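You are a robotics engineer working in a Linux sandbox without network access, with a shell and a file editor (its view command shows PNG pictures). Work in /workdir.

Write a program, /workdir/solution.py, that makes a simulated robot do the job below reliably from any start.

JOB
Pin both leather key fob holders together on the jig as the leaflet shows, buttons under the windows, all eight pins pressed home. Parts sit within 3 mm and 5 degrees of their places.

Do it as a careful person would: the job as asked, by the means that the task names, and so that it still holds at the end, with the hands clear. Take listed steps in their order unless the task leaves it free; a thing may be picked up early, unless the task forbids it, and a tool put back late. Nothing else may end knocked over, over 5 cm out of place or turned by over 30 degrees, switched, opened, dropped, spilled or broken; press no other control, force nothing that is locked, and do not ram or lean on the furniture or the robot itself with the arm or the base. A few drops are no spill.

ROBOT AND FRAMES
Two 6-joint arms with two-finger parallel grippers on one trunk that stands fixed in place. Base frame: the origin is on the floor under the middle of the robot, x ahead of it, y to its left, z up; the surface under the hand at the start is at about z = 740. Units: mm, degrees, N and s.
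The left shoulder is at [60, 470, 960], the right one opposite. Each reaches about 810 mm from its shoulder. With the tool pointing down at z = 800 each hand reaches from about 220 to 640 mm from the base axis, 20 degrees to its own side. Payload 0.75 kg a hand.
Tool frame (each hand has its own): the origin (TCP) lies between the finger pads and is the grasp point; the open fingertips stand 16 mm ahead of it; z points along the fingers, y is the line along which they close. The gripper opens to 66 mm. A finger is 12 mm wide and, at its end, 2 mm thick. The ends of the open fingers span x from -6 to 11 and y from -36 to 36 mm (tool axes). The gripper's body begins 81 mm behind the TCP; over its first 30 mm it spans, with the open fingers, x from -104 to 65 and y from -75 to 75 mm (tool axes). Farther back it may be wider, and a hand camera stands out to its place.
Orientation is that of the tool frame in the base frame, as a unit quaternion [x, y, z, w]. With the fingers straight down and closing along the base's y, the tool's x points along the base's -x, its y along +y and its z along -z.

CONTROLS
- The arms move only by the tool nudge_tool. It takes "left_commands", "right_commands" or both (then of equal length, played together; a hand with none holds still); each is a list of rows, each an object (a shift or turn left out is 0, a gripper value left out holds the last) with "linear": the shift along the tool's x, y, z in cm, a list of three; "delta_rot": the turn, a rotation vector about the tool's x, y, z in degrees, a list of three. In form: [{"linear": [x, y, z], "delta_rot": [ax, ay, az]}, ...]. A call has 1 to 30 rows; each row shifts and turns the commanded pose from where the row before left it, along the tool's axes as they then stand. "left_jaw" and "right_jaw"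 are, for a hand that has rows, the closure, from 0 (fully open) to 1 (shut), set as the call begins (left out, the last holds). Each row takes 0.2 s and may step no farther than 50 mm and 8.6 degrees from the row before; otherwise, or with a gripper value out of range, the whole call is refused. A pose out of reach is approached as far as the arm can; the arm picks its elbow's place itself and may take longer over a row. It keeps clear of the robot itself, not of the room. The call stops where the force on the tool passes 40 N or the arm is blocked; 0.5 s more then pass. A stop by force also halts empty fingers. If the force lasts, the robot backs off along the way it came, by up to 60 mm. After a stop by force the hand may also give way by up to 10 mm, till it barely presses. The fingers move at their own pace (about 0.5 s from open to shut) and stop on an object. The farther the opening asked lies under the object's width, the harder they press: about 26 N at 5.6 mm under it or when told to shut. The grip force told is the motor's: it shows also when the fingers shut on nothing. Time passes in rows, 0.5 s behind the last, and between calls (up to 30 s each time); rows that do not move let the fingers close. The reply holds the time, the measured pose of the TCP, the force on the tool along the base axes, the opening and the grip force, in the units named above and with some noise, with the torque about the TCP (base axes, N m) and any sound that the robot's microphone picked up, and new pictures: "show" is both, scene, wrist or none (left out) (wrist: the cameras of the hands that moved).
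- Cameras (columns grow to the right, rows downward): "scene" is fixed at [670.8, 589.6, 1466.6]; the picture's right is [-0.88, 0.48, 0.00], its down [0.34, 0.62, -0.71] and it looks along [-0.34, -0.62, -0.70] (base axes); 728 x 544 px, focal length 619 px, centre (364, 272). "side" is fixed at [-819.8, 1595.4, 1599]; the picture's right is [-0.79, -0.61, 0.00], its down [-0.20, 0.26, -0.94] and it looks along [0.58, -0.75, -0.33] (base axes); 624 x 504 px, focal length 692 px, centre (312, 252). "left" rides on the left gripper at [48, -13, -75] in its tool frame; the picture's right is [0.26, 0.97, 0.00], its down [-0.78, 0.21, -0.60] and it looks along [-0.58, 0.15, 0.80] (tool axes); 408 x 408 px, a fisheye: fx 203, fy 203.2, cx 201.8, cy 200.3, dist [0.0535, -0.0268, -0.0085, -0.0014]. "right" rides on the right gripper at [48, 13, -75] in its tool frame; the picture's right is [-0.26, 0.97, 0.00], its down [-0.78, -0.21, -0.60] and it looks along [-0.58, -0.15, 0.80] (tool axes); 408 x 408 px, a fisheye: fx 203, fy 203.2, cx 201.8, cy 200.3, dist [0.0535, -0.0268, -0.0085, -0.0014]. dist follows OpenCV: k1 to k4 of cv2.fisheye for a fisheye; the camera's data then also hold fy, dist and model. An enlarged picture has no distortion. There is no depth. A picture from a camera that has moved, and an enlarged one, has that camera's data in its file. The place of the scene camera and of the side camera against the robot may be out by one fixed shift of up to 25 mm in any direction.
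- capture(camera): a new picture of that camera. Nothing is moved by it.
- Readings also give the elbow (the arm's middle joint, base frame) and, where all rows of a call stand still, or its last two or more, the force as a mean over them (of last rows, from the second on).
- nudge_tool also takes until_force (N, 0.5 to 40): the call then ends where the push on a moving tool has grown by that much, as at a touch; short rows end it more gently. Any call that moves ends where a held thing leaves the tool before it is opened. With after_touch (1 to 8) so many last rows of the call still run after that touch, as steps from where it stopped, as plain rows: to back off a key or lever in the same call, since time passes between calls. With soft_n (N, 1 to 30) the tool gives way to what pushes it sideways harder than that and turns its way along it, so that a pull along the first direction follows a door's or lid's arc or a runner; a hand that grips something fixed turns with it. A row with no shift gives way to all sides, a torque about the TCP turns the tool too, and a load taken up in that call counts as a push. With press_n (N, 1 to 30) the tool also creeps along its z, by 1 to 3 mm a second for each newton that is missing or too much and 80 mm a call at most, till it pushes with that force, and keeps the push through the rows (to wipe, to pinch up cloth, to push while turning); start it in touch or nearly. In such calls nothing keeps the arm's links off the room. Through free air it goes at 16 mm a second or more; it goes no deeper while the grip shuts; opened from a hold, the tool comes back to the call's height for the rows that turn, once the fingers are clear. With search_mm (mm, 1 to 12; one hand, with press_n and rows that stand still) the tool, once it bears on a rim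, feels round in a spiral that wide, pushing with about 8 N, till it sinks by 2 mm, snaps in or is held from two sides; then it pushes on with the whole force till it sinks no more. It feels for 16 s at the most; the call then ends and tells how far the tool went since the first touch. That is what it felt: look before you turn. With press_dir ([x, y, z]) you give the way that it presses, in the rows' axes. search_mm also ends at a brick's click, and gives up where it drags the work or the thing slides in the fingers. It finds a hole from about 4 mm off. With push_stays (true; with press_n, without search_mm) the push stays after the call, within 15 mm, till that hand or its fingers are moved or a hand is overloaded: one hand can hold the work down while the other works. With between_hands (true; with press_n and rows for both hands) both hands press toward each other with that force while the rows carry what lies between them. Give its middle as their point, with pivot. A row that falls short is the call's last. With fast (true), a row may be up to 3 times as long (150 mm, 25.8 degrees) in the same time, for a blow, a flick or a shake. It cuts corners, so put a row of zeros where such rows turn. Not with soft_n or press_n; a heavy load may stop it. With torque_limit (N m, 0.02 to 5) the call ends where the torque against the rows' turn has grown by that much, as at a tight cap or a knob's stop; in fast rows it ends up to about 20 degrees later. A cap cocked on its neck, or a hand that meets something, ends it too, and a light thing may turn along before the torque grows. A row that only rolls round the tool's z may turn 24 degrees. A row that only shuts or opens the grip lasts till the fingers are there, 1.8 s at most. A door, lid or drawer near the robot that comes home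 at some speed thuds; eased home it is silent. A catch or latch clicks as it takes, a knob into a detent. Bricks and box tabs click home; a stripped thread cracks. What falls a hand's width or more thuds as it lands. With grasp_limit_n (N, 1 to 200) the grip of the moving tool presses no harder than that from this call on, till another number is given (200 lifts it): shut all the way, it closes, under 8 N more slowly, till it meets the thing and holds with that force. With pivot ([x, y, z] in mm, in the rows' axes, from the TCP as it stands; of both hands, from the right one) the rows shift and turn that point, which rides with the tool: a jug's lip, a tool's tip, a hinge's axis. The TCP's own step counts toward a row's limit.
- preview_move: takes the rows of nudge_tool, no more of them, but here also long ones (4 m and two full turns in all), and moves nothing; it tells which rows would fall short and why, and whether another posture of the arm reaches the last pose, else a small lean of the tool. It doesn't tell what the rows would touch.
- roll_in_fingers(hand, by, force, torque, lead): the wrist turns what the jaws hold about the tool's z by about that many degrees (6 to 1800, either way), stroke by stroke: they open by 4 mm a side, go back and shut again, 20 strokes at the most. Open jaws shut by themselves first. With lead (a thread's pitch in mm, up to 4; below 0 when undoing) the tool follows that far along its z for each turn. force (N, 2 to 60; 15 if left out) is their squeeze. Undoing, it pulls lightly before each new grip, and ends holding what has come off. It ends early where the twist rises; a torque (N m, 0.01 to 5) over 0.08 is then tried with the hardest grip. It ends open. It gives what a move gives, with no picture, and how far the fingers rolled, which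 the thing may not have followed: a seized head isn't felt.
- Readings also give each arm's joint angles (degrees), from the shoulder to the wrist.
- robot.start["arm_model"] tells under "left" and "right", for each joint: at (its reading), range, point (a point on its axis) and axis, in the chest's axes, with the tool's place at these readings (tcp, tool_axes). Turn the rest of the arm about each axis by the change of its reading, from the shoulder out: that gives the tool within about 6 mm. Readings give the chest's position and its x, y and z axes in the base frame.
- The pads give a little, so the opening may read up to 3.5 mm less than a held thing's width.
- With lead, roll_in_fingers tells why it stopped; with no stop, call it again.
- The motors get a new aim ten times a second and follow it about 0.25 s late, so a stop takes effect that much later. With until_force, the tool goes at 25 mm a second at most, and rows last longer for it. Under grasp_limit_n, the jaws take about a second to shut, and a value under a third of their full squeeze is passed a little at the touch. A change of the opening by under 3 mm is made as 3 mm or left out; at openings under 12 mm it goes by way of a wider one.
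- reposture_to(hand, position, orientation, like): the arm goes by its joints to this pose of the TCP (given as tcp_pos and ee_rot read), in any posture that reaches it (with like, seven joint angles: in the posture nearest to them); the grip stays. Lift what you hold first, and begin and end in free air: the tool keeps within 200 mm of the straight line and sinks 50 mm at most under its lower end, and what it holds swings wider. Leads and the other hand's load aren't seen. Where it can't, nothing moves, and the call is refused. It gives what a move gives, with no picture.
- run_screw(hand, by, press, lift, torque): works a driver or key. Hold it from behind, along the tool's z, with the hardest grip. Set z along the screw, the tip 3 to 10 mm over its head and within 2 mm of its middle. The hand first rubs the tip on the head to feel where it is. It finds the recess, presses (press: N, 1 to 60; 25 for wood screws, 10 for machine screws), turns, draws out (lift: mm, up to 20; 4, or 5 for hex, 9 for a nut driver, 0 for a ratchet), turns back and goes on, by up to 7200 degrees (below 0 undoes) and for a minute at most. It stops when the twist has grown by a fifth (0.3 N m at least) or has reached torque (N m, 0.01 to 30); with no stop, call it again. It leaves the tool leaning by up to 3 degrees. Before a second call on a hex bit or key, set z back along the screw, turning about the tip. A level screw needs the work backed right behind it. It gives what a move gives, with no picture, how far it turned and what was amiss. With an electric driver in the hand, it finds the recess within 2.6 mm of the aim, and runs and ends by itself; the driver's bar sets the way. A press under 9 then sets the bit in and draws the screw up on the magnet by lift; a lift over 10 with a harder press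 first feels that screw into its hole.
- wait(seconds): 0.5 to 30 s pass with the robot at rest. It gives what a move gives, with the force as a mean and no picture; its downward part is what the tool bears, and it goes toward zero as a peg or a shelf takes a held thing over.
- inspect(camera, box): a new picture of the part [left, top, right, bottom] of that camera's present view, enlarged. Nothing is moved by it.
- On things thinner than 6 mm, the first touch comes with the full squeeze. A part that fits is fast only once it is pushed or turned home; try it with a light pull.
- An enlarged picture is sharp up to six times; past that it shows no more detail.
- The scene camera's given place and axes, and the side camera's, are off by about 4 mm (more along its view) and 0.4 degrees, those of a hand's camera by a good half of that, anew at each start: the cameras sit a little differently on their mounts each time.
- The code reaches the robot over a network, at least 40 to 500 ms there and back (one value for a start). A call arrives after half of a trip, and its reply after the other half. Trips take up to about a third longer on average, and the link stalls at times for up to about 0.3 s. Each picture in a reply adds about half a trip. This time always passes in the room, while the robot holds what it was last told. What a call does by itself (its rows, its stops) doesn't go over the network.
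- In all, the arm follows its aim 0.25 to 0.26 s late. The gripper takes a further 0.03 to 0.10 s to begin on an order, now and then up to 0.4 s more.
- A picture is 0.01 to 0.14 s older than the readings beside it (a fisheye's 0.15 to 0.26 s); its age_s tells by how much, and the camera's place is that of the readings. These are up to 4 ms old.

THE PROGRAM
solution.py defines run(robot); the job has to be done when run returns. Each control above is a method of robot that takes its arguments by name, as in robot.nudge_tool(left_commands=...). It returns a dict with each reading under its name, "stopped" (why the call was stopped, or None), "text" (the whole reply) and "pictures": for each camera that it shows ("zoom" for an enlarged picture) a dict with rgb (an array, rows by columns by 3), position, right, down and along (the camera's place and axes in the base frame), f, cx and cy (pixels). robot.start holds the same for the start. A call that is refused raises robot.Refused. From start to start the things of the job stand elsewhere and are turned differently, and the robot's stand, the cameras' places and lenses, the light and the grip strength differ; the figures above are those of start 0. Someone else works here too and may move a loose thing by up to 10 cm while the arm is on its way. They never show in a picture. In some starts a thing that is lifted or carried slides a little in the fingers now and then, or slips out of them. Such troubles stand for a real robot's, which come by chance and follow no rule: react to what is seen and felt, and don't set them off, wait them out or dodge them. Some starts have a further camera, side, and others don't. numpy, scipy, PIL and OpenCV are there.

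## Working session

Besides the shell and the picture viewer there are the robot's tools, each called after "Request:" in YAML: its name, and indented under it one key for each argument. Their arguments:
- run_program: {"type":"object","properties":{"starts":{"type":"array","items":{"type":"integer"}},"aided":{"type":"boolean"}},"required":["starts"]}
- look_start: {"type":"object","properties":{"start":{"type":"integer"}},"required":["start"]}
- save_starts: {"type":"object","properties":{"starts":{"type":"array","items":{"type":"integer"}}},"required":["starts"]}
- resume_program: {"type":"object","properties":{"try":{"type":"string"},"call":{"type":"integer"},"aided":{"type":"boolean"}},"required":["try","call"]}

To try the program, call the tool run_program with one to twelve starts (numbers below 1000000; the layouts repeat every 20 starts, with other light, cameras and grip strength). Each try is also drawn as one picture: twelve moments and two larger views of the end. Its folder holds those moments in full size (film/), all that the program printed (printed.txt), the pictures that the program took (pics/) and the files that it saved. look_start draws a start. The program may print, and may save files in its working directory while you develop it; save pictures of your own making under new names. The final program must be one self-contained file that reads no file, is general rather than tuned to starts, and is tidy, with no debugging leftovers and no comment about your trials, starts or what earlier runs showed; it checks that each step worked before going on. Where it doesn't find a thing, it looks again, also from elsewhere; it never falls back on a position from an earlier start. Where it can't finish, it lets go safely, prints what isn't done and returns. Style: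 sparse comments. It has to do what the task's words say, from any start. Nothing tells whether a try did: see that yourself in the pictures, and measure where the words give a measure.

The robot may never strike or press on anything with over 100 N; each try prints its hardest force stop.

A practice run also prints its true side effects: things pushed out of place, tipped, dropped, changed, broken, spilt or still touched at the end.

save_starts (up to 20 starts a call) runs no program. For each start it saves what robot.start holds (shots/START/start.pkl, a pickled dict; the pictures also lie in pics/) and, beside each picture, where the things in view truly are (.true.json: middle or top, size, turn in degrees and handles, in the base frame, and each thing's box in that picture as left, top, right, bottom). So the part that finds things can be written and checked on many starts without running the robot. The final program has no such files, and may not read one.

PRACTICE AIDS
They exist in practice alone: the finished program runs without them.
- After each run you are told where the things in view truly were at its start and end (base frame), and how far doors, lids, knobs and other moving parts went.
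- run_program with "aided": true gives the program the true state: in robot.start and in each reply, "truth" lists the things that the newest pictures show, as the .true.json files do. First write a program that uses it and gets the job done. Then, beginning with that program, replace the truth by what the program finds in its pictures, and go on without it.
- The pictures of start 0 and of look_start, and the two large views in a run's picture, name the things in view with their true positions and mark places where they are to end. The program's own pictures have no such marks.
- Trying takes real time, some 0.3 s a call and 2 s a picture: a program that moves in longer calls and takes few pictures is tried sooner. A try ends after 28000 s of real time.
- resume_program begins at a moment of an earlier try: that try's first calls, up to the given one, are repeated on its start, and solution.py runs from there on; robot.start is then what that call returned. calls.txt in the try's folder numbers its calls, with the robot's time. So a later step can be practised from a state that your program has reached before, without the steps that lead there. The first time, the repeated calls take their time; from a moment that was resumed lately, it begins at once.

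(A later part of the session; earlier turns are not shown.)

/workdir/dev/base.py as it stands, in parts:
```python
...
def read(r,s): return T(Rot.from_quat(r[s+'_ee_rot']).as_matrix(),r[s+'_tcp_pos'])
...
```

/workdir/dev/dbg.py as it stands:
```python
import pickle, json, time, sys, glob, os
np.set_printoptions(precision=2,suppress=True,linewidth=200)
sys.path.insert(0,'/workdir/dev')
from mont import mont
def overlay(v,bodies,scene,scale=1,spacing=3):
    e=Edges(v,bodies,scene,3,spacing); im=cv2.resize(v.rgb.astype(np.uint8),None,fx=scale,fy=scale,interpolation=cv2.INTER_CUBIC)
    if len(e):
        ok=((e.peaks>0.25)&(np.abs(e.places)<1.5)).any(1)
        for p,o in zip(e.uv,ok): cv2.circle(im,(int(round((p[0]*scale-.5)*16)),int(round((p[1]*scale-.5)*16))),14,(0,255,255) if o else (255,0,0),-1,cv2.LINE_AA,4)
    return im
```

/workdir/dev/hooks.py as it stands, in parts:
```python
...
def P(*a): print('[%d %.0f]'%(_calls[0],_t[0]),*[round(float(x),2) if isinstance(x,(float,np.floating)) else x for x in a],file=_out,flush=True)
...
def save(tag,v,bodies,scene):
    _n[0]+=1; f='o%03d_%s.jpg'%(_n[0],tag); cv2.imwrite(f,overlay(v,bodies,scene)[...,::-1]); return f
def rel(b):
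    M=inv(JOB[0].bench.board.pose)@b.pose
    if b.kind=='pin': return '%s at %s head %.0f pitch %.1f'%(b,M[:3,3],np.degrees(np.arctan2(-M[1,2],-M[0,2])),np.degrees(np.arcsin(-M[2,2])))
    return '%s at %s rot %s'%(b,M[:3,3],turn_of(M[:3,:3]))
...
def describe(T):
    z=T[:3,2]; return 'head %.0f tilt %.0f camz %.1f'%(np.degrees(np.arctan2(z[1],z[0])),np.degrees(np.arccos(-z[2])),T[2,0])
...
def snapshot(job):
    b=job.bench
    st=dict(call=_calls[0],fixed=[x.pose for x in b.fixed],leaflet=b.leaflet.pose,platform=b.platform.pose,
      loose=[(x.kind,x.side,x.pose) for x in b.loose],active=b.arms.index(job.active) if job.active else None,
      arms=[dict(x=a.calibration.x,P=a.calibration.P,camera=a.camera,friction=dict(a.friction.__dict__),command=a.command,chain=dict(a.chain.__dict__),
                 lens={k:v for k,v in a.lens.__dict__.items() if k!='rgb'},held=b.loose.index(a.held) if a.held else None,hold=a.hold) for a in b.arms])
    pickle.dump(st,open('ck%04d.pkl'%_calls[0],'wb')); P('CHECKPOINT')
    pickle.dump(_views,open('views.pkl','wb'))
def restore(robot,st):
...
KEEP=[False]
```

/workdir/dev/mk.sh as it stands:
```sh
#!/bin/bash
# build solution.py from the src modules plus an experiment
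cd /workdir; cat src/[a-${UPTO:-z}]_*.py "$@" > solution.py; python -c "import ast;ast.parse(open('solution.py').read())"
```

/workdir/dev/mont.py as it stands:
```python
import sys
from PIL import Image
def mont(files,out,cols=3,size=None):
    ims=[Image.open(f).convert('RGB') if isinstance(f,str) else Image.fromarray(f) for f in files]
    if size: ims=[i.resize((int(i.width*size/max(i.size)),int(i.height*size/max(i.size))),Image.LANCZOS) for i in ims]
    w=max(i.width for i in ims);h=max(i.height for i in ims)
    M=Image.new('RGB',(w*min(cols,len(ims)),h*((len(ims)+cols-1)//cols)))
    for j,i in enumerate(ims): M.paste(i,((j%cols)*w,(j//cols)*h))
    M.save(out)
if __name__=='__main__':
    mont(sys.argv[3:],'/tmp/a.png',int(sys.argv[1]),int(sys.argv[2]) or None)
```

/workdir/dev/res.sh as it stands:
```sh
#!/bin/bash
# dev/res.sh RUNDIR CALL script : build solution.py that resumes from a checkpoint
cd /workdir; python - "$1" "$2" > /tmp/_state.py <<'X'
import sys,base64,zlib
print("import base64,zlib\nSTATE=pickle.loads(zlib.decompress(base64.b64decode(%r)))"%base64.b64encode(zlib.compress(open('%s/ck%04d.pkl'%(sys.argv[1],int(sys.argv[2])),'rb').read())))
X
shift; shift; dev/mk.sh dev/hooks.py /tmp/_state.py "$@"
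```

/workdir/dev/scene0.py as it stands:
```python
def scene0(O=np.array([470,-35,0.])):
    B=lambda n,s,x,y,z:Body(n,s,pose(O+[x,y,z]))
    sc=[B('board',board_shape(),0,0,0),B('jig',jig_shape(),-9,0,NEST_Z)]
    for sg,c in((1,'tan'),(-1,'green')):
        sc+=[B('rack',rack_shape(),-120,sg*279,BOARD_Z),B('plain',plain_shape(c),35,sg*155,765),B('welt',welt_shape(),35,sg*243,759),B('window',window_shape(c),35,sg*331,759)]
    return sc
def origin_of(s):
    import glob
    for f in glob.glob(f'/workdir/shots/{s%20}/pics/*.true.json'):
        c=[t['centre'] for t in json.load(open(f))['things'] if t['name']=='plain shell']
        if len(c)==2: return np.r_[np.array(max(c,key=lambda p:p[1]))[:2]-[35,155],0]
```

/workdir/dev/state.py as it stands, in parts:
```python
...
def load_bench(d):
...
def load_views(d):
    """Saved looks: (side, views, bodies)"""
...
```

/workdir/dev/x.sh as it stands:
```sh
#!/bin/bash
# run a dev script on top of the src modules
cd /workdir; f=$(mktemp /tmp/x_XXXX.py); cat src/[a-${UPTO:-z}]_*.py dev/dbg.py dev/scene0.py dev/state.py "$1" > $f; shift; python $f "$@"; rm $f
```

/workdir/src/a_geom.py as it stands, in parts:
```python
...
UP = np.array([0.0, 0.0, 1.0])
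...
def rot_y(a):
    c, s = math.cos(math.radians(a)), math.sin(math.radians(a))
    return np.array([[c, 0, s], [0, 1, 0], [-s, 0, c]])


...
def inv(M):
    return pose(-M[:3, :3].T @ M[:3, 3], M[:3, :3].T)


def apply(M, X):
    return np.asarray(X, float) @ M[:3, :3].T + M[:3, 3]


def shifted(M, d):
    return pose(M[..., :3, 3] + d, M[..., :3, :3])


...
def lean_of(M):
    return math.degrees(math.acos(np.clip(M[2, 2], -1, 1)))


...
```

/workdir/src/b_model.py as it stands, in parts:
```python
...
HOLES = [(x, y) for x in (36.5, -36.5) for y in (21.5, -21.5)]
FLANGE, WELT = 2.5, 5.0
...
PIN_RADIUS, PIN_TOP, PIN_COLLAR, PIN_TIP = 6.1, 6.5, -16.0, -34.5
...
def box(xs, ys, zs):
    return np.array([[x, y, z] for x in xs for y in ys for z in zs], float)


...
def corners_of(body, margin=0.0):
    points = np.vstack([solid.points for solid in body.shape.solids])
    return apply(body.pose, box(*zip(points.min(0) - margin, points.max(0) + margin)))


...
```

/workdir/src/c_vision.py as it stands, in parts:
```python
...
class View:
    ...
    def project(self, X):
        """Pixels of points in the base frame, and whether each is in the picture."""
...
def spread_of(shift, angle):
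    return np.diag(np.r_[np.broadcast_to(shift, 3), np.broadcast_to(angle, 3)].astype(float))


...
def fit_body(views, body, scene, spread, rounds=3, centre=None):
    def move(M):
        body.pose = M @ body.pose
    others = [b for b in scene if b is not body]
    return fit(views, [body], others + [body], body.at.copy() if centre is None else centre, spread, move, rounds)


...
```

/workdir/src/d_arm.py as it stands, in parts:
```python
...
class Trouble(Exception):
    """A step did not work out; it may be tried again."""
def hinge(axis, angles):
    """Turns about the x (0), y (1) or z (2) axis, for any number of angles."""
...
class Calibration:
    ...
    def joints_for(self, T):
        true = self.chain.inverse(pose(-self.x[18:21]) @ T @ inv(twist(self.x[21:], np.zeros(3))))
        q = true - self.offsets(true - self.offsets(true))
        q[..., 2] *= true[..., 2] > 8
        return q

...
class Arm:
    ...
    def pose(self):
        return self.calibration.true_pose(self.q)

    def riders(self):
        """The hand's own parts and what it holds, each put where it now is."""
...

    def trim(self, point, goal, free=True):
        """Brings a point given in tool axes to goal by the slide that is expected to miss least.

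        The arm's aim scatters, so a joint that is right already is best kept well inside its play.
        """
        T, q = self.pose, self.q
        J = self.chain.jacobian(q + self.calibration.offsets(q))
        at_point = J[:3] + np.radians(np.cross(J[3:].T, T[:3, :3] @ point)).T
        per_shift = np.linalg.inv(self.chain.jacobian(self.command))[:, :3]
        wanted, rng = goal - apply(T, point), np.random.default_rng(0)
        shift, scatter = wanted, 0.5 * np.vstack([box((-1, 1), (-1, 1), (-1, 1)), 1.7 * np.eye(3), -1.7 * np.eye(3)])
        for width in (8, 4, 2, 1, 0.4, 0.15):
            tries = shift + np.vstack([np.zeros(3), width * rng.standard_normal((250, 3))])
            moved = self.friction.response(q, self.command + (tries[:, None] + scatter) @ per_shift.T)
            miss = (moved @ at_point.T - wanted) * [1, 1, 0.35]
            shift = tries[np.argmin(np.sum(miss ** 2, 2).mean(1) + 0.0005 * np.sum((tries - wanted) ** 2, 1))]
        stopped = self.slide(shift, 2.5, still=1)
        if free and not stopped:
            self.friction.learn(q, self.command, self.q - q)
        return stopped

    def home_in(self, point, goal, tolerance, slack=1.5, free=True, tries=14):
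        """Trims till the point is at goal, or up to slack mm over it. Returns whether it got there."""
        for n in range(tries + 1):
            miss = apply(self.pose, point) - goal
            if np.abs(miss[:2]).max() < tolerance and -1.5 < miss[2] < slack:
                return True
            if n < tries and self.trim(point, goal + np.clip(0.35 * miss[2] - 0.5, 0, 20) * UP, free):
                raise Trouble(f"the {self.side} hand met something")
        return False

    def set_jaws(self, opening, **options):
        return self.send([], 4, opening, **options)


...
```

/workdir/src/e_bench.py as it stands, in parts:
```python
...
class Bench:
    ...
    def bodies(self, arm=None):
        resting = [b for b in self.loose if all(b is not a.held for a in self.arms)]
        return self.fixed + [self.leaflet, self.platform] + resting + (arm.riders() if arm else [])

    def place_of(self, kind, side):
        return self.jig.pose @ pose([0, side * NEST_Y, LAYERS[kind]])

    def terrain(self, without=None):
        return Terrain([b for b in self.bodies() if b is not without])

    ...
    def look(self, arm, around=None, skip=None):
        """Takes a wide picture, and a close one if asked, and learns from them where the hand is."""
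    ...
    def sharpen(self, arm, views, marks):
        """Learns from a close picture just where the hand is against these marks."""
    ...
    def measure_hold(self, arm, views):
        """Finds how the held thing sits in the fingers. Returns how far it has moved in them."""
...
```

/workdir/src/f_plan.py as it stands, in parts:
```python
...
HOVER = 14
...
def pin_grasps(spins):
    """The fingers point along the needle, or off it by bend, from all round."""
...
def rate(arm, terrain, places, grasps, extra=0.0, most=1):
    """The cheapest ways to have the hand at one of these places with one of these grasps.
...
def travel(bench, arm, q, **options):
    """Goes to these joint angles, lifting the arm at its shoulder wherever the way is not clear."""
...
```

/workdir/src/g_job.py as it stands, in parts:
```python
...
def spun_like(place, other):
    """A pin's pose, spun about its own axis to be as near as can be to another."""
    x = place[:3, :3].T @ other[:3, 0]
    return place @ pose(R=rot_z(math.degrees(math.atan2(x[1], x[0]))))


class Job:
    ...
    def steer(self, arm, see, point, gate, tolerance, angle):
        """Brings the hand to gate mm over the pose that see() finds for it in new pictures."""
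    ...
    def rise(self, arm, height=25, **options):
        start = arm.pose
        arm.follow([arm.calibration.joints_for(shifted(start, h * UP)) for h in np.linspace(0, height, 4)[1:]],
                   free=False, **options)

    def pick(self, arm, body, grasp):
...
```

View /workdir/runs/026_start1/film.png

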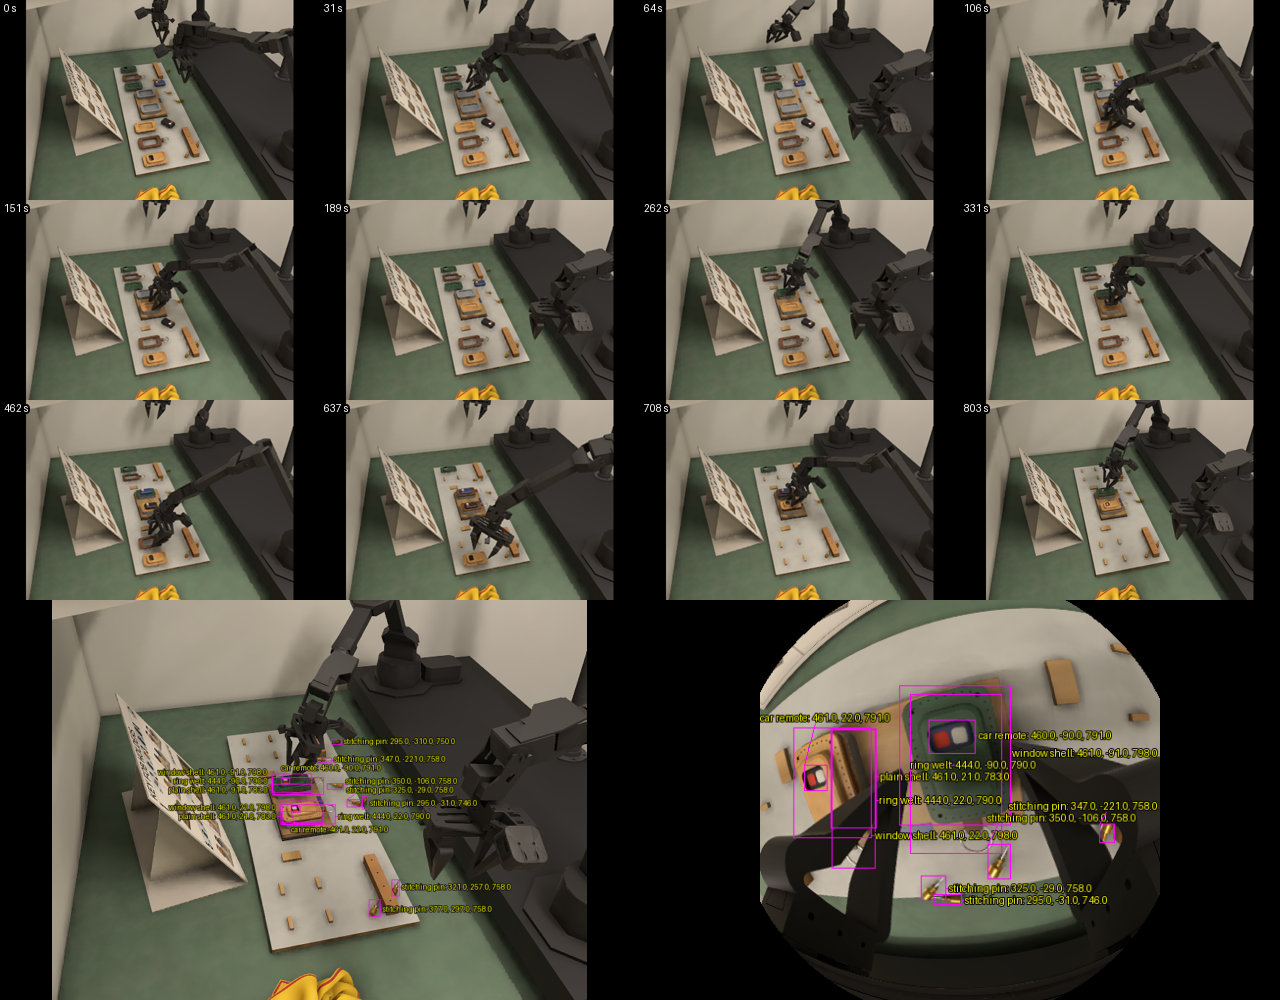

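```bash
cd /workdir; awk '$1>=519 && $1<=535' runs/026_start1/joints.txt | cut -c1-260 | head -16
```

```text
522 r 3 dc [-0.08  1.12 -1.15  0.07  0.03 -0.14] dq [ 0.02  1.11 -0.53 -0.01  0.02  0.01] lag [ 0.07 -0.38  0.28  1.45  0.18 -1.05] q [  14.   39.  100.   -9.   25. -156.] sag [-0.03  0.3   0.09  1.22 -0.31 -0.99] play [0.11 0.78 0.38 0.1  0.24 0.18] p [ 0.3  
523 r 1 dc [ 0.   -0.35  0.1   0.1   0.25 -0.11] dq [-0.    0.06 -0.04  0.    0.01 -0.  ] lag [ 0.06  0.03  0.13  1.35 -0.06 -0.94] q [  14.   39.   99.   -9.   25. -156.] sag [-0.03  0.32  0.03  1.26 -0.24 -0.99] play [0.11 0.78 0.36 0.11 0.27 0.18] p [ 0.11 
524 r 1 dc [ 0.01 -0.35  0.33  0.    0.02  0.01] dq [-0.   -0.01 -0.01 -0.    0.   -0.  ] lag [ 0.05  0.38 -0.21  1.35 -0.08 -0.95] q [  14.   39.   99.   -9.   25. -156.] sag [-0.03  0.32  0.03  1.26 -0.24 -0.99] play [0.11 0.78 0.36 0.11 0.27 0.18] p [ 0.1 -
525 r 1 dc [-0.01 -0.    0.05 -0.01 -0.05  0.01] dq [ 0.   -0.01  0.01  0.    0.    0.  ] lag [ 0.06  0.37 -0.24  1.36 -0.03 -0.96] q [  14.   39.   99.   -9.   25. -156.] sag [-0.03  0.32  0.03  1.26 -0.24 -0.99] play [0.11 0.78 0.36 0.11 0.27 0.18] p [-0.09 
526 r 1 dc [-0.01 -0.02 -0.03  0.02  0.05 -0.03] dq [-0.01 -0.01  0.02 -0.    0.   -0.  ] lag [ 0.06  0.38 -0.19  1.34 -0.07 -0.93] q [  14.   39.  100.   -9.   25. -156.] sag [-0.03  0.32  0.03  1.26 -0.24 -0.99] play [0.11 0.78 0.36 0.11 0.27 0.18] p [-0.09 
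527 r 1 dc [ 0.02  0.33 -0.35 -0.    0.03  0.01] dq [-0.   -0.01 -0.   -0.01 -0.01 -0.04] lag [ 0.04  0.04  0.16  1.33 -0.11 -0.98] q [  14.   39.  100.   -9.   25. -156.] sag [-0.03  0.32  0.03  1.26 -0.24 -0.99] play [0.11 0.78 0.36 0.11 0.27 0.18] p [0.1  0
528 r 1 dc [-0.01 -0.3   0.36 -0.02 -0.06  0.01] dq [-0.01 -0.   -0.    0.03 -0.   -0.07] lag [ 0.05  0.34 -0.2   1.37 -0.05 -1.06] q [  14.   39.  100.   -9.   25. -156.] sag [-0.03  0.32  0.03  1.26 -0.24 -0.99] play [0.11 0.78 0.36 0.11 0.27 0.18] p [ 0.   
529 r 1 dc [ 0.02 -0.03  0.01 -0.    0.03  0.01] dq [ 0.01 -0.01  0.02 -0.03  0.    0.07] lag [ 0.04  0.36 -0.19  1.35 -0.07 -1.  ] q [  14.   39.  100.   -9.   25. -156.] sag [-0.03  0.32  0.03  1.26 -0.24 -1.01] play [0.11 0.78 0.36 0.11 0.27 0.17] p [-0.1  
530 r 1 dc [-0.01  0.31 -0.33  0.02  0.03 -0.03] dq [ 0.   -0.01  0.    0.    0.01 -0.  ] lag [ 0.05  0.04  0.14  1.33 -0.09 -0.97] q [  14.   39.  100.   -9.   25. -156.] sag [-0.03  0.32  0.03  1.26 -0.24 -0.99] play [0.11 0.78 0.36 0.11 0.27 0.16] p [ 0.   
531 r 1 dc [ 0.01  0.05 -0.04 -0.01 -0.    0.01] dq [-0.    0.   -0.01  0.01  0.02  0.04] lag [ 0.04  0.    0.18  1.34 -0.07 -0.94] q [  14.   39.  100.   -9.   25. -156.] sag [-0.03  0.32  0.03  1.26 -0.24 -0.99] play [0.11 0.78 0.36 0.11 0.27 0.16] p [ 0.   
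532 r 1 dc [-0.01 -0.04  0.02  0.01  0.02 -0.03] dq [-0.    0.01 -0.01 -0.   -0.   -0.  ] lag [ 0.05  0.05  0.14  1.32 -0.09 -0.92] q [  14.   39.   99.   -9.   25. -156.] sag [-0.03  0.32  0.03  1.26 -0.24 -0.99] play [0.11 0.78 0.36 0.11 0.27 0.16] p [0.09 0
533 r 1 dc [ 0.01  0.   -0.01 -0.01  0.01  0.02] dq [-0.01 -0.02  0.    0.03  0.01 -0.07] lag [ 0.03  0.03  0.15  1.36 -0.09 -1.01] q [  14.   39.   99.   -9.   25. -156.] sag [-0.03  0.32  0.03  1.26 -0.24 -0.99] play [0.11 0.78 0.36 0.11 0.27 0.16] p [ 0.   
534 r 1 dc [-0.02  0.   -0.02  0.02  0.01 -0.03] dq [-0.01  0.01 -0.01 -0.01 -0.   -0.  ] lag [ 0.04  0.03  0.16  1.34 -0.11 -0.98] q [  14.   39.   99.   -9.   25. -156.] sag [-0.03  0.32  0.03  1.26 -0.24 -1.  ] play [0.11 0.78 0.36 0.11 0.27 0.15] p [ 0.1 -
535 r 1 dc [ 0.03 -0.34  0.36 -0.03 -0.01  0.06] dq [ 0.   -0.01  0.01  0.    0.    0.  ] lag [ 0.01  0.37 -0.19  1.37 -0.09 -1.03] q [  14.   39.  100.   -9.   25. -156.] sag [-0.03  0.32  0.03  1.26 -0.24 -1.  ] play [0.11 0.78 0.36 0.11 0.27 0.15] p [-0.09 
```

```bash
cd /workdir; python - <<'X'
import re
p='src/d_arm.py'; s=open(p).read()
s=s.replace('''    def trim(self, point, goal, free=True):''','''    def trim(self, point, goal, weight, free=True):''')
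s=s.replace('''        """Brings a point given in tool axes to goal by the slide that is expected to miss least.

''','''        """Brings a point given in tool axes to goal by the slide that is expected to miss least.

        A miss in height counts by weight.
''')
s=s.replace("miss = (moved @ at_point.T - wanted) * [1, 1, 0.35]","miss = (moved @ at_point.T - wanted) * [1, 1, weight]")
old=s[s.index("    def home_in("):s.index("    def set_jaws(")]
new='''    def home_in(self, point, goal, tolerance, slack=1.5, free=True, tries=14):
        """Trims till the point is at goal, within slack mm in height. Returns whether it got there."""
        for n in range(tries + 1):
            miss = apply(self.pose, point) - goal
            level = abs(miss[2]) < slack
            if level and np.abs(miss[:2]).max() < tolerance:
                return True
            aim = goal + np.clip(0.35 * miss[2] - 1, 0, 20) * UP
            if n < tries and self.trim(point, aim, 0.35 if level else 1.2, free):
                raise Trouble(f"the {self.side} hand met something")
        return False

'''
s=s.replace(old,new); open(p,'w').write(s)
X
cat > /tmp/t1.py <<'X'
import time
np.set_printoptions(precision=1,suppress=True,linewidth=200)
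def normal(M): return spun_like(M,pose(R=rot_y(90)))
G=pin_grasps((-20,-10,0,10,20))
# camera above when the pin stands
up=G.tools[:,2,0]>0; bend=np.degrees(np.arccos(-G.tools[:,2,2]))
ok=up&(bend<80)&(G.width>10)
H=G[ok]; print(len(G),len(H))
for n in sys.argv[1:]:
    b=load_bench('runs/012_start'+n)
    if n==sys.argv[1]: print(b.arms[0].chain.low,b.arms[0].chain.high,b.arms[0].chain.shoulder,b.arms[0].chain.lengths)
    for (k,s),x in b.parts.items():
        x.pose=b.place_of(k,s)
        if x not in b.loose: b.loose.append(x)
    print('start',n,b.board.at)
    t=time.time()
    for pin in b.pins:
        pin.pose=normal(pin.pose); ter=b.terrain(pin); M=pin.pose
        line='%s h%4.0f p%3.0f'%(M[:3,3]-b.board.at,np.degrees(np.arctan2(-M[1,2],-M[0,2])),np.degrees(np.arcsin(-M[2,2])))
        for arm in b.arms:
            c,_,g=rate(arm,ter,M[None],H)
            line+=' | '+('%4.1f bend %2.0f %s'%(c[0],np.degrees(np.arccos(-H.tools[g[0],2,2])),describe(M@H.tools[g[0]])[:18]) if len(c) else '-'*31)
        print(line)
    G0=pin_grasps([0]); G0=G0[(G0.tools[:,2,0]>0)&(G0.width>10)&(G0.opening>20)&(np.abs(G0.tools[:,1,2])<.01)]
    bend=np.degrees(np.arccos(-G0.tools[:,2,2])); ter=b.terrain()
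    for arm in b.arms:
        for side in (1,-1):
            line=arm.side+' %d: '%side
            for hx,hy in HOLES:
                home=b.place_of('window shell',side)@pose([hx,hy,FLANGE-PIN_COLLAR])
                places=home@pose(R=hinge(2,np.arange(0,360,10.)))
                line+=' '.join('%.1f'%(rate(arm,ter,places,G0[[i]],-G0.cost[i])[0].tolist()+[np.inf])[0] for i in (0,2,3,4,5))+' | '
            print(line)
    print(time.time()-t)
X
dev/x.sh /tmp/t1.py 1 13
```

```text
3300 300
[-175.   -92.8   14.  -175.     6.  -175. ] [175.   81.2 166.8 175.  126.  175. ] [ 59.9 469.9 960.1] [np.float64(305.8691223382968), np.float64(300.0103498214686), 199.73254617112354]
start 1 [474.2 -40.8   0. ]
[-179.   -10.1  746.1] h  76 p  0 | ------------------------------- | -------------------------------
[-154.6   15.7  758.1] h -39 p  0 |  0.7 bend 68 head  -39 tilt  22 |  1.3 bend 68 head  -39 tilt  22
[-131.8  -64.2  758.1] h -31 p  0 |  1.4 bend 52 head  -31 tilt  38 |  0.1 bend 60 head  -31 tilt  30
[-110.1 -190.6  758.1] h 157 p  0 | ------------------------------- | -------------------------------
[ -80.4 -194.4  758.1] h 156 p -0 | ------------------------------- |  0.1 bend 60 head  156 tilt  30
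[-84.9 342.9 758.1] h-125 p -0 |  0.1 bend 60 head -125 tilt  30 | -------------------------------
[-142.1  302.8  758.1] h-124 p -0 | ------------------------------- | -------------------------------
[-186.2 -284.6  746.1] h  42 p  0 | ------------------------------- |  6.3 bend 76 head   77 tilt  17
left 1: 0.0 0.0 0.0 inf inf | 0.0 0.0 0.1 inf inf | 0.0 0.0 0.0 0.1 inf | 0.0 0.0 0.0 1.2 inf | 
left -1: 2.1 2.0 3.3 inf inf | inf 4.6 5.1 inf inf | 0.1 0.1 0.1 inf inf | 1.5 1.3 1.2 inf inf | 
right 1: 1.2 0.9 1.0 inf inf | 0.0 0.0 0.5 inf inf | 0.0 0.0 0.0 2.2 inf | 0.0 0.0 0.0 3.6 inf | 
right -1: 0.0 0.0 0.0 inf inf | 0.0 0.0 0.0 inf inf | 0.0 0.0 0.0 1.0 inf | 0.0 0.0 0.0 0.0 inf | 
1.1778838634490967
start 13 [567.7 -20.2   0. ]
[146.3 280.2 746.1] h   6 p -0 | ------------------------------- | -------------------------------
[-28.7 336.8 758.1] h -97 p -0 |  0.2 bend 60 head  -97 tilt  30 | -------------------------------
[-181.7   77.5  746. ] h  42 p  0 |  3.8 bend 60 head   42 tilt  30 |  1.4 bend 60 head   42 tilt  30
[ 60.8 -63.5 758.1] h   7 p  0 | ------------------------------- | -------------------------------
[-106.6 -161.3  758.1] h 159 p  0 | ------------------------------- |  1.3 bend 76 head  159 tilt  14
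[ -88.  -257.1  758.1] h  74 p  0 | ------------------------------- | -------------------------------
[-157.8  -74.4  758.1] h-161 p -0 | ------------------------------- |  2.4 bend 76 head -161 tilt  14
[-142.   291.3  758. ] h-152 p -0 | ------------------------------- | -------------------------------
left 1: 2.1 0.9 1.0 inf inf | inf 2.0 2.6 inf inf | 0.0 0.5 0.1 inf inf | 0.4 0.2 0.3 4.6 inf | 
left -1: inf inf inf inf inf | inf inf inf inf inf | inf 2.4 2.2 inf inf | inf inf 4.9 inf inf | 
right 1: inf inf 5.9 inf inf | inf 2.9 3.7 inf inf | 2.4 0.9 0.9 inf inf | 0.4 1.2 0.3 2.6 inf | 
right -1: 0.9 0.5 0.6 inf inf | 0.1 0.1 0.1 inf inf | 0.0 0.0 0.0 1.5 inf | 0.0 0.1 0.0 inf inf | 
0.9969384670257568
```

```bash
cd /workdir; cat > dev/e_pin.py <<'X'
def plan_pin(job,pin,holes):
    b=job.bench
    G=pin_grasps((-20,-10,0,10,20)); bend=np.degrees(np.arccos(-G.tools[:,2,2]))
    H=G[(G.tools[:,2,0]>0)&(bend<63)&(G.width>10)]
    pin.pose=spun_like(pin.pose,pose(R=rot_y(90))); ter=b.terrain(pin); out=[]
    for arm in b.arms:
        c,_,g=rate(arm,ter,pin.pose[None],H,most=10)
        if not len(c): continue
        K=H[g]; K.cost=c; K.opening=K.width+6
        for n,h in enumerate(holes):
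            places=h@pose(R=hinge(2,np.arange(0,360,10.)))
            c2,p,g2=rate(arm,ter,places,K)
            if len(c2): out.append((c2[0]+0.3*n,arm,H[g[g2]],places[p[0]],n))
    return min(out,key=lambda o:o[0]) if out else None
TIP=np.array([0,0,PIN_TIP])
def run(robot):
    job=restore(robot,STATE); b=job.bench; KEEP[0]=True
    try:
        holes=[(s,b.parts['window shell',s].pose@pose([hx,hy,FLANGE-PIN_COLLAR])) for hx,hy in HOLES for s in (1,-1)]
        done=0
        for pin in b.pins:
            pl=plan_pin(job,pin,[h for _,h in holes])
            if pl is None: P('no plan',rel(pin)); continue
            c,arm,grasp,home,n=pl; side,_=holes.pop(n); shell=b.parts['window shell',side]
            P('HOLE',side,home[:3,3]-b.jig.at,describe(home@grasp.tools[0]),c)
            job.pick(arm,pin,grasp)
            depth=PIN_COLLAR-PIN_TIP
            travel(b,arm,arm.calibration.joints_for(shifted(home@inv(arm.hold),(depth+4+HOVER)*UP)))
            def see():
                views=b.look(arm,lambda:np.vstack([corners_of(arm.riders()[-1],3),apply(home,box((-12,12),(-12,12),[PIN_COLLAR]))]))
                b.measure_hold(arm,views); b.sharpen(arm,views,[shell]); b.measure_hold(arm,views)
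                return shifted(home,depth*UP)@inv(arm.hold)
            mouth=apply(home,[0,0,PIN_COLLAR])
            job.steer(arm,see,apply(arm.hold,TIP),4,0.5,1.0)
            arm.home_in(apply(arm.hold,TIP),mouth+2*UP,0.3,0.8)
            see(); P('AT GATE',apply(arm.pose@arm.hold,TIP)-mouth,'lean',lean_of(arm.pose@arm.hold))
            snapshot(job)
            arm.home_in(apply(arm.hold,TIP),mouth+2*UP,0.3,0.8)
            f0=arm.force
            for d in (2,5,8,11,14,17,19,21):
                st=arm.trim(apply(arm.hold,TIP),mouth-d*UP,1.2,False)
                P('DOWN',d,apply(arm.pose@arm.hold,TIP)-mouth,'dF',arm.force-f0,st)
                if d in (5,11,21):
                    see(); P('  seen',apply(arm.pose@arm.hold,TIP)-mouth,'lean',lean_of(arm.pose@arm.hold))
            snapshot(job)
            arm.set_jaws(grasp.width[0]+8); arm.riders(); arm.held=None
            job.rise(arm,20)
            views=b.look(arm,corners_of(pin,6),pin); b.sharpen(arm,views,[shell])
            r=fit_body(views,pin,b.bodies(arm),spread_of([1,1,3],2),4)
            P('RESULT',pin.at-home[:3,3],lean_of(pin.pose),r.share,save('result',views[1],[pin,shell],b.bodies(arm)))
            snapshot(job)
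            done+=1
            if done==2: break
    except Exception: P(traceback.format_exc())
X
dev/res.sh runs/026_start1 562 dev/e_pin.py
```

```text
(no output)
```

Request:
resume_program:
  try: "runs/026_start1"
  call: 562
  aided: true

```text
start 1: the program ran to its end; ended at 977 s after 133 calls; force stops 0; side effects: none; picture: runs/027_start1/film.png
truly, at the start (base frame, mm): plain shell middle [505.0, 120.0, 763.0], turned 0.0 degrees; car remote middle [407.0, 118.0, 761.0], turned 128.0 degrees; ring welt middle [488.0, 208.0, 761.0], turned 0.0 degrees; window shell middle [505.0, 296.0, 765.0], turned 0.0 degrees; plain shell middle [505.0, -190.0, 763.0], turned 0.0 degrees; car remote middle [370.0, -185.0, 761.0], turned 0.0 degrees; ring welt middle [489.0, -278.0, 761.0], turned 0.0 degrees; window shell middle [505.0, -366.0, 765.0], turned 0.0 degrees; stitching pin middle [325.0, -29.0, 758.0], turned 43.0 degrees; stitching pin middle [295.0, -31.0, 746.0], turned 76.0 degrees; stitching pin middle [377.0, 297.0, 758.0], turned -39.0 degrees; stitching pin middle [321.0, 257.0, 758.0], turned -34.0 degrees; stitching pin middle [350.0, -106.0, 758.0], turned 59.0 degrees; stitching pin middle [347.0, -221.0, 758.0], turned 72.0 degrees; stitching pin middle [377.0, -224.0, 758.0], turned 66.0 degrees; stitching pin middle [295.0, -311.0, 750.0], turned -36.0 degrees
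truly, at the end (base frame, mm): plain shell middle [461.0, 21.0, 783.0], turned 2.0 degrees; car remote middle [462.0, 22.0, 791.0], turned 2.0 degrees; ring welt middle [445.0, 22.0, 790.0], turned 2.0 degrees; window shell middle [461.0, 22.0, 798.0], turned 4.0 degrees; plain shell middle [461.0, -90.0, 783.0], turned 0.0 degrees; car remote middle [461.0, -90.0, 791.0], turned -1.0 degrees; ring welt middle [444.0, -90.0, 790.0], turned -1.0 degrees; window shell middle [461.0, -90.0, 798.0], turned 0.0 degrees; stitching pin middle [325.0, -29.0, 758.0], turned 43.0 degrees; stitching pin middle [295.0, -31.0, 746.0], turned 76.0 degrees; stitching pin middle [377.0, 297.0, 758.0], turned -39.0 degrees; stitching pin middle [321.0, 257.0, 758.0], turned -34.0 degrees; stitching pin middle [498.0, -69.0, 801.0], turned -152.0 degrees; stitching pin middle [347.0, -220.0, 758.0], turned 70.0 degrees; stitching pin middle [503.0, 8.0, 806.0], turned 159.0 degrees; stitching pin middle [294.0, -310.0, 750.0], turned -40.0 degrees
```

```bash
cd /workdir; cut -c1-170 runs/027_start1/dbg.txt | grep -v "  reg"
```

```text
[562 0] no plan brass pin at [-141.42  303.78  758.09] head -123 pitch 0.2
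[562 0] no plan brass pin at [-178.01   -9.12  747.18] head 70 pitch 8.6
[562 0] no plan brass pin at [-153.57   16.39  759.84] head -22 pitch 25.6
[562 0] HOLE -1 [ 36.61 -34.69  27.71] head 10 tilt 60 camz 0.9 0.43
[562 0] PICK right brass pin at [-132.03  -64.14  758.08] head -31 pitch 0.0 head -31 tilt 30 camz -0.5 width [12.2] [23.2] cost [0.13]
[567 813]   refit [ 0.11 -0.35  0.28  0.05  0.07  0.46] 0.77/114 o002_refit.jpg
[569 817]   home_in (1.2,) [-0.21 -0.33 12.48] -> [0.49 1.13 0.58] 2 calls True dF [-0.92 -4.09  0.11]
[572 818]   refit [-0.37  0.26  0.37  0.08  0.31 -0.08] 0.79/114 o004_refit.jpg
[574 823]   home_in (1.2, 0.6) [ 1.03  1.29 13.39] -> [ 0.02 -0.44  0.11] 2 calls True dF [1.08 3.19 1.79]
[575 824]   jaws 0 10.5 33.1
[581 835]   hold moved [ 0.47  0.14 -1.12  0.41  0.31  0.68] 0.82/93 gap 10.5 o006_hold.jpg
[581 835]   sharp [ 0.2  -0.05  0.23  0.    0.   -0.01] 0.88/35
[581 835]   hold moved [ 0.2   0.08 -0.46  0.03  0.41  0.11] 0.77/89 gap 10.5 o007_hold.jpg
[583 839]   home_in (0.7,) [-1.85 -0.5  13.42] -> [ 0.24 -0.05 -0.42] 2 calls True dF [-1.56 -2.18  0.5 ]
[586 840]   hold moved [ 0.12  0.06 -0.31 -0.01  0.19  0.05] 0.69/79 gap 10.5 o009_hold.jpg
[586 840]   sharp [ 0.22  0.11  0.37  0.02 -0.01  0.02] 0.80/32
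[586 840]   hold moved [ 0.03  0.01 -0.07 -0.03  0.07  0.04] 0.68/78 gap 10.5 o010_hold.jpg
[600 861]   home_in (0.3, 0.8) [0.6  0.2  2.37] -> [-0.59 -0.49  0.16] 14 calls False dF [ 1.08  1.56 -1.71]
[603 862]   hold moved [ 0.03 -0.02 -0.03 -0.01  0.1   0.16] 0.63/72 gap 10.5 o012_hold.jpg
[603 862]   sharp [0. 0. 0. 0. 0. 0.] 0.71/25
[603 862]   hold moved [ 0.01  0.   -0.02 -0.06  0.02  0.05] 0.63/72 gap 10.5 o013_hold.jpg
[603 862] AT GATE [-0.33 -0.2   2.59] lean 0.31
[603 862] CHECKPOINT
[608 870]   home_in (0.3, 0.8) [-0.33 -0.2   0.59] -> [-0.1  -0.08 -0.18] 5 calls True dF [1.61 2.25 1.67]
[609 872] DOWN 2 [-0.21 -0.49 -1.84] dF [-4.5 -4.5  1.1] None
[610 873] DOWN 5 [ 0.03 -0.01 -3.17] dF [-4.6 -5.8  3.1] None
[613 874]   hold moved [-0.03  0.05 -0.18 -0.11 -1.17 -0.18] 0.64/75 gap 10.5 o015_hold.jpg
[613 874]   sharp [0. 0. 0. 0. 0. 0.] 0.78/25
[613 874]   hold moved [-0.   -0.    0.01 -0.05 -0.03  0.01] 0.64/75 gap 10.5 o016_hold.jpg
[613 874]   seen [-0.49 -0.32 -3.16] lean 1.08
[614 877] DOWN 8 [ 1.66 -0.01 -3.75] dF [-4.4 -5.5  3.9] None
[615 878] DOWN 11 [ 3.14  0.52 -4.62] dF [-0.5 -1.1  5.1] None
[618 880]   hold moved [-0.12  0.03 -0.54  0.04 -4.5  -0.01] 0.68/81 gap 10.5 o018_hold.jpg
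[618 880]   sharp [0. 0. 0. 0. 0. 0.] 0.76/25
[618 880]   hold moved [-0.07 -0.03  0.17 -0.04 -0.26 -0.04] 0.66/79 gap 10.5 o019_hold.jpg
[618 880]   seen [-0.2  -0.14 -4.59] lean 4.81
[619 882] DOWN 14 [  1.     0.34 -10.41] dF [-7.2 -7.3  5.4] None
[620 884] DOWN 17 [  1.94   0.81 -10.59] dF [-5.5 -8.1  7.5] None
[621 885] DOWN 19 [  3.88   1.09 -11.1 ] dF [-2.9 -4.6  8.8] None
[622 886] DOWN 21 [  4.89   1.56 -12.35] dF [-4.6 -6.4  9.5] None
[625 888]   hold moved [-0.01  0.01 -0.67  0.08 -6.56  0.16] 0.63/71 gap 10.5 o021_hold.jpg
[625 888]   sharp [0. 0. 0. 0. 0. 0.] 0.33/13
[625 888]   hold moved [-0.18 -0.07  0.43 -0.1  -0.76 -0.15] 0.69/79 gap 10.5 o022_hold.jpg
[625 888]   seen [  0.27  -0.07 -12.18] lean 12.14
[625 888] CHECKPOINT
[626 890]   jaws 20.2 20.4 0.1
[630 893]   sharp [ 0.15  0.34  0.52  0.04 -0.04  0.06] 0.83/34
[630 893] RESULT [ 4.14  1.49 -2.39] 12.82 0.54 o024_result.jpg
[630 893] CHECKPOINT
[630 893] HOLE 1 [36.96 35.36 27.87] head 20 tilt 53 camz 0.8 0.73
[630 893] PICK right brass pin at [ -80.65 -194.35  758.11] head 154 pitch -0.1 head 154 tilt 38 camz -0.6 width [12.2] [23.2] cost [0.4]
[635 904]   refit [ 0.34 -0.58  0.38  0.01  0.03  2.06] 0.77/114 o026_refit.jpg
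[637 908]   home_in (1.2,) [-0.16 -0.44  8.13] -> [-0.18 -0.69  0.85] 1 calls True dF [4.2 1.6 1. ]
[640 909]   refit [ 0.96 -0.58  0.43  0.07 -0.16  0.25] 0.81/109 o028_refit.jpg
[644 916]   home_in (1.2, 0.6) [-1.55 -0.26 13.62] -> [0.4  0.59 0.6 ] 4 calls True dF [ 1.09  1.05 -0.69]
[645 917]   jaws 0 10.5 32.6
[651 929]   hold moved [ 0.26  0.24 -0.26 -0.12  0.4  -0.35] 0.60/58 gap 10.5 o030_hold.jpg
[651 929]   sharp [0. 0. 0. 0. 0. 0.] 0.71/25
[651 929]   hold moved [ 0.09  0.04 -0.21  0.09  0.16 -0.01] 0.60/59 gap 10.5 o031_hold.jpg
[653 933]   home_in (0.7,) [-0.18  0.25 12.35] -> [-0.11 -0.45 -0.54] 2 calls True dF [ 0.73 -0.85  0.63]
[656 934]   hold moved [ 0.02 -0.01 -0.03  0.13  0.01  0.02] 0.63/63 gap 10.5 o033_hold.jpg
[656 934]   sharp [0. 0. 0. 0. 0. 0.] 0.88/23
[656 934]   hold moved [-0.   -0.    0.01  0.07 -0.   -0.05] 0.63/63 gap 10.5 o034_hold.jpg
[670 951]   home_in (0.3, 0.8) [ 0.11 -0.27  1.68] -> [ 0.3  -0.15 -0.11] 14 calls False dF [ 1.37  2.3  -0.3 ]
[673 953]   hold moved [ 0.14  0.02 -0.35  0.23  0.22 -0.05] 0.74/71 gap 10.5 o036_hold.jpg
[673 953]   sharp [0. 0. 0. 0. 0. 0.] 0.88/23
[673 953]   hold moved [ 0.04  0.03 -0.08  0.19  0.06 -0.08] 0.70/67 gap 10.5 o037_hold.jpg
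[673 953] AT GATE [ 0.18 -0.11  2.2 ] lean 1.12
[673 953] CHECKPOINT
[673 953]   home_in (0.3, 0.8) [ 0.18 -0.11  0.2 ] -> [ 0.18 -0.11  0.2 ] 0 calls True dF [0. 0. 0.]
[674 955] DOWN 2 [ 1.01  0.31 -0.53] dF [-1.44 -1.94  1.42] None
[675 957] DOWN 5 [ 1.9   1.36 -0.71] dF [2.26 2.46 5.32] None
[678 958]   hold moved [-0.05 -0.03  0.14  0.1  -0.13 -0.06] 0.69/66 gap 10.5 o039_hold.jpg
[678 958]   sharp [0. 0. 0. 0. 0. 0.] 0.36/10
[678 958]   hold moved [-0.04 -0.01  0.09  0.07 -0.07 -0.06] 0.70/67 gap 10.5 o040_hold.jpg
[678 958]   seen [ 1.64  1.46 -0.97] lean 1.98
[679 960] DOWN 8 [ 1.73  1.61 -0.87] dF [-0.54  0.36  6.22] None
[680 962] DOWN 11 [ 2.28  1.85 -0.96] dF [-1.84  0.46  7.92] None
[683 963]   hold moved [ 0.05  0.05 -0.24  0.04 -0.57 -0.11] 0.70/69 gap 10.5 o042_hold.jpg
[683 963]   sharp [0. 0. 0. 0. 0. 0.] 0.29/8
[683 963]   hold moved [ 0.02  0.01 -0.04  0.08  0.02 -0.05] 0.69/68 gap 10.5 o043_hold.jpg
[683 963]   seen [ 1.75  1.66 -0.8 ] lean 1.79
[684 965] DOWN 14 [ 4.69  2.76 -0.96] dF [-2.14 -2.84  8.02] None
[685 967] DOWN 17 [ 5.56  3.19 -1.05] dF [1.16 0.96 9.72] None
[686 968] DOWN 19 [ 5.63  3.37 -1.06] dF [ 1.16  1.16 11.32] None
[687 969] DOWN 21 [ 6.02  3.52 -1.15] dF [-0.24  0.56 12.62] None
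[690 971]   hold moved [ 0.08  0.04 -0.58  0.2  -5.93  0.08] 0.72/76 gap 10.5 o045_hold.jpg
[690 971]   sharp [0. 0. 0. 0. 0. 0.] 0.15/5
[690 971]   hold moved [-0.07 -0.03  0.18  0.09 -0.25 -0.05] 0.69/75 gap 10.5 o046_hold.jpg
[690 971]   seen [ 2.24  2.26 -0.96] lean 3.75
[690 971] CHECKPOINT
[691 974]   jaws 20.2 20.4 0.1
[695 976]   sharp [0. 0. 0. 0. 0. 0.] 0.46/22
[695 976] RESULT [ 1.75 -3.1   0.14] 5.13 0.05 o048_result.jpg
[695 976] CHECKPOINT
```

```bash
cd /workdir/runs/027_start1; python ../../dev/mont.py 3 480 o012_hold.jpg o021_hold.jpg o024_result.jpg o036_hold.jpg o039_hold.jpg o048_result.jpg
```

```text
(no output)
```

View /tmp/a.png

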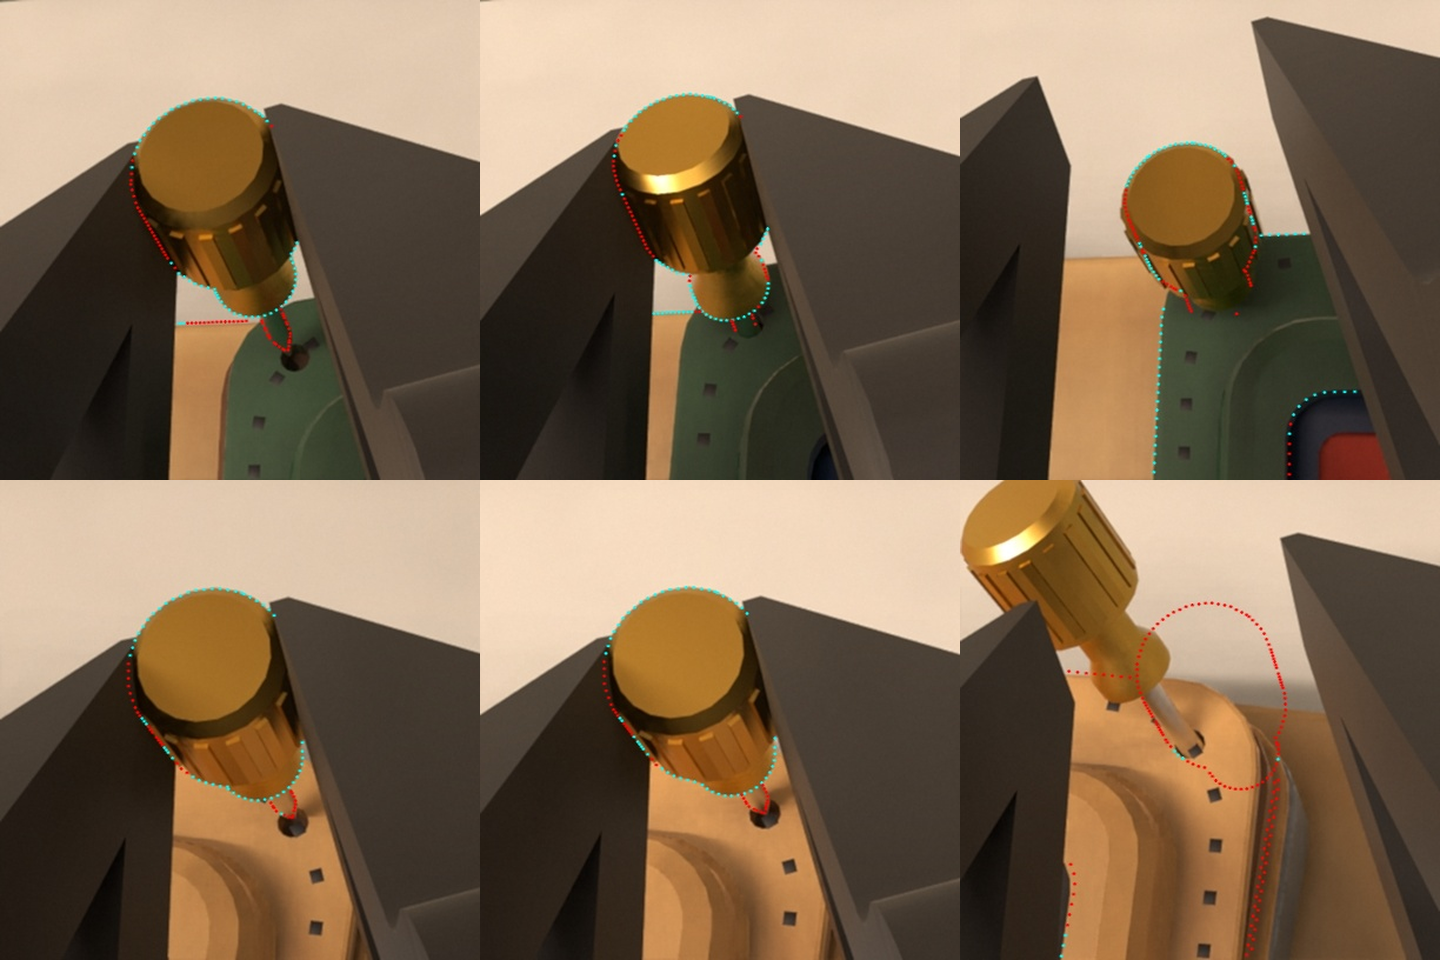

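```bash
cd /workdir; cat > /tmp/t2.py <<'X'
L=load_views('runs/027_start1'); out=[]
for r,vs,sc in L:
    if r['call'] in (586,603,613,618,656,673,678,683):
        v=vs[1]; pin=sc[-1]; uv=v.project(apply(pin.pose,[0,0,PIN_TIP]))[0]
        x,y=uv.astype(int); c=np.pad(v.rgb,((60,60),(60,60),(0,0)))[y:y+120,x:x+120]
        c=cv2.resize((255*(c/255)**0.6).astype(np.uint8),None,fx=3,fy=3,interpolation=cv2.INTER_CUBIC)
        cv2.putText(c,str(r['call']),(5,20),0,0.7,(255,255,255)); cv2.circle(c,(180,180),2,(255,0,0),-1); out.append(c); print(v.size,v.focal)
cv2.imwrite('/tmp/a.png',np.vstack([np.hstack(out[:4]),np.hstack(out[4:])])[...,::-1])
X
dev/x.sh /tmp/t2.py | head -2
```

```text
[408 408] [948.5 948.5]
[408 408] [983.1 983.1]
```

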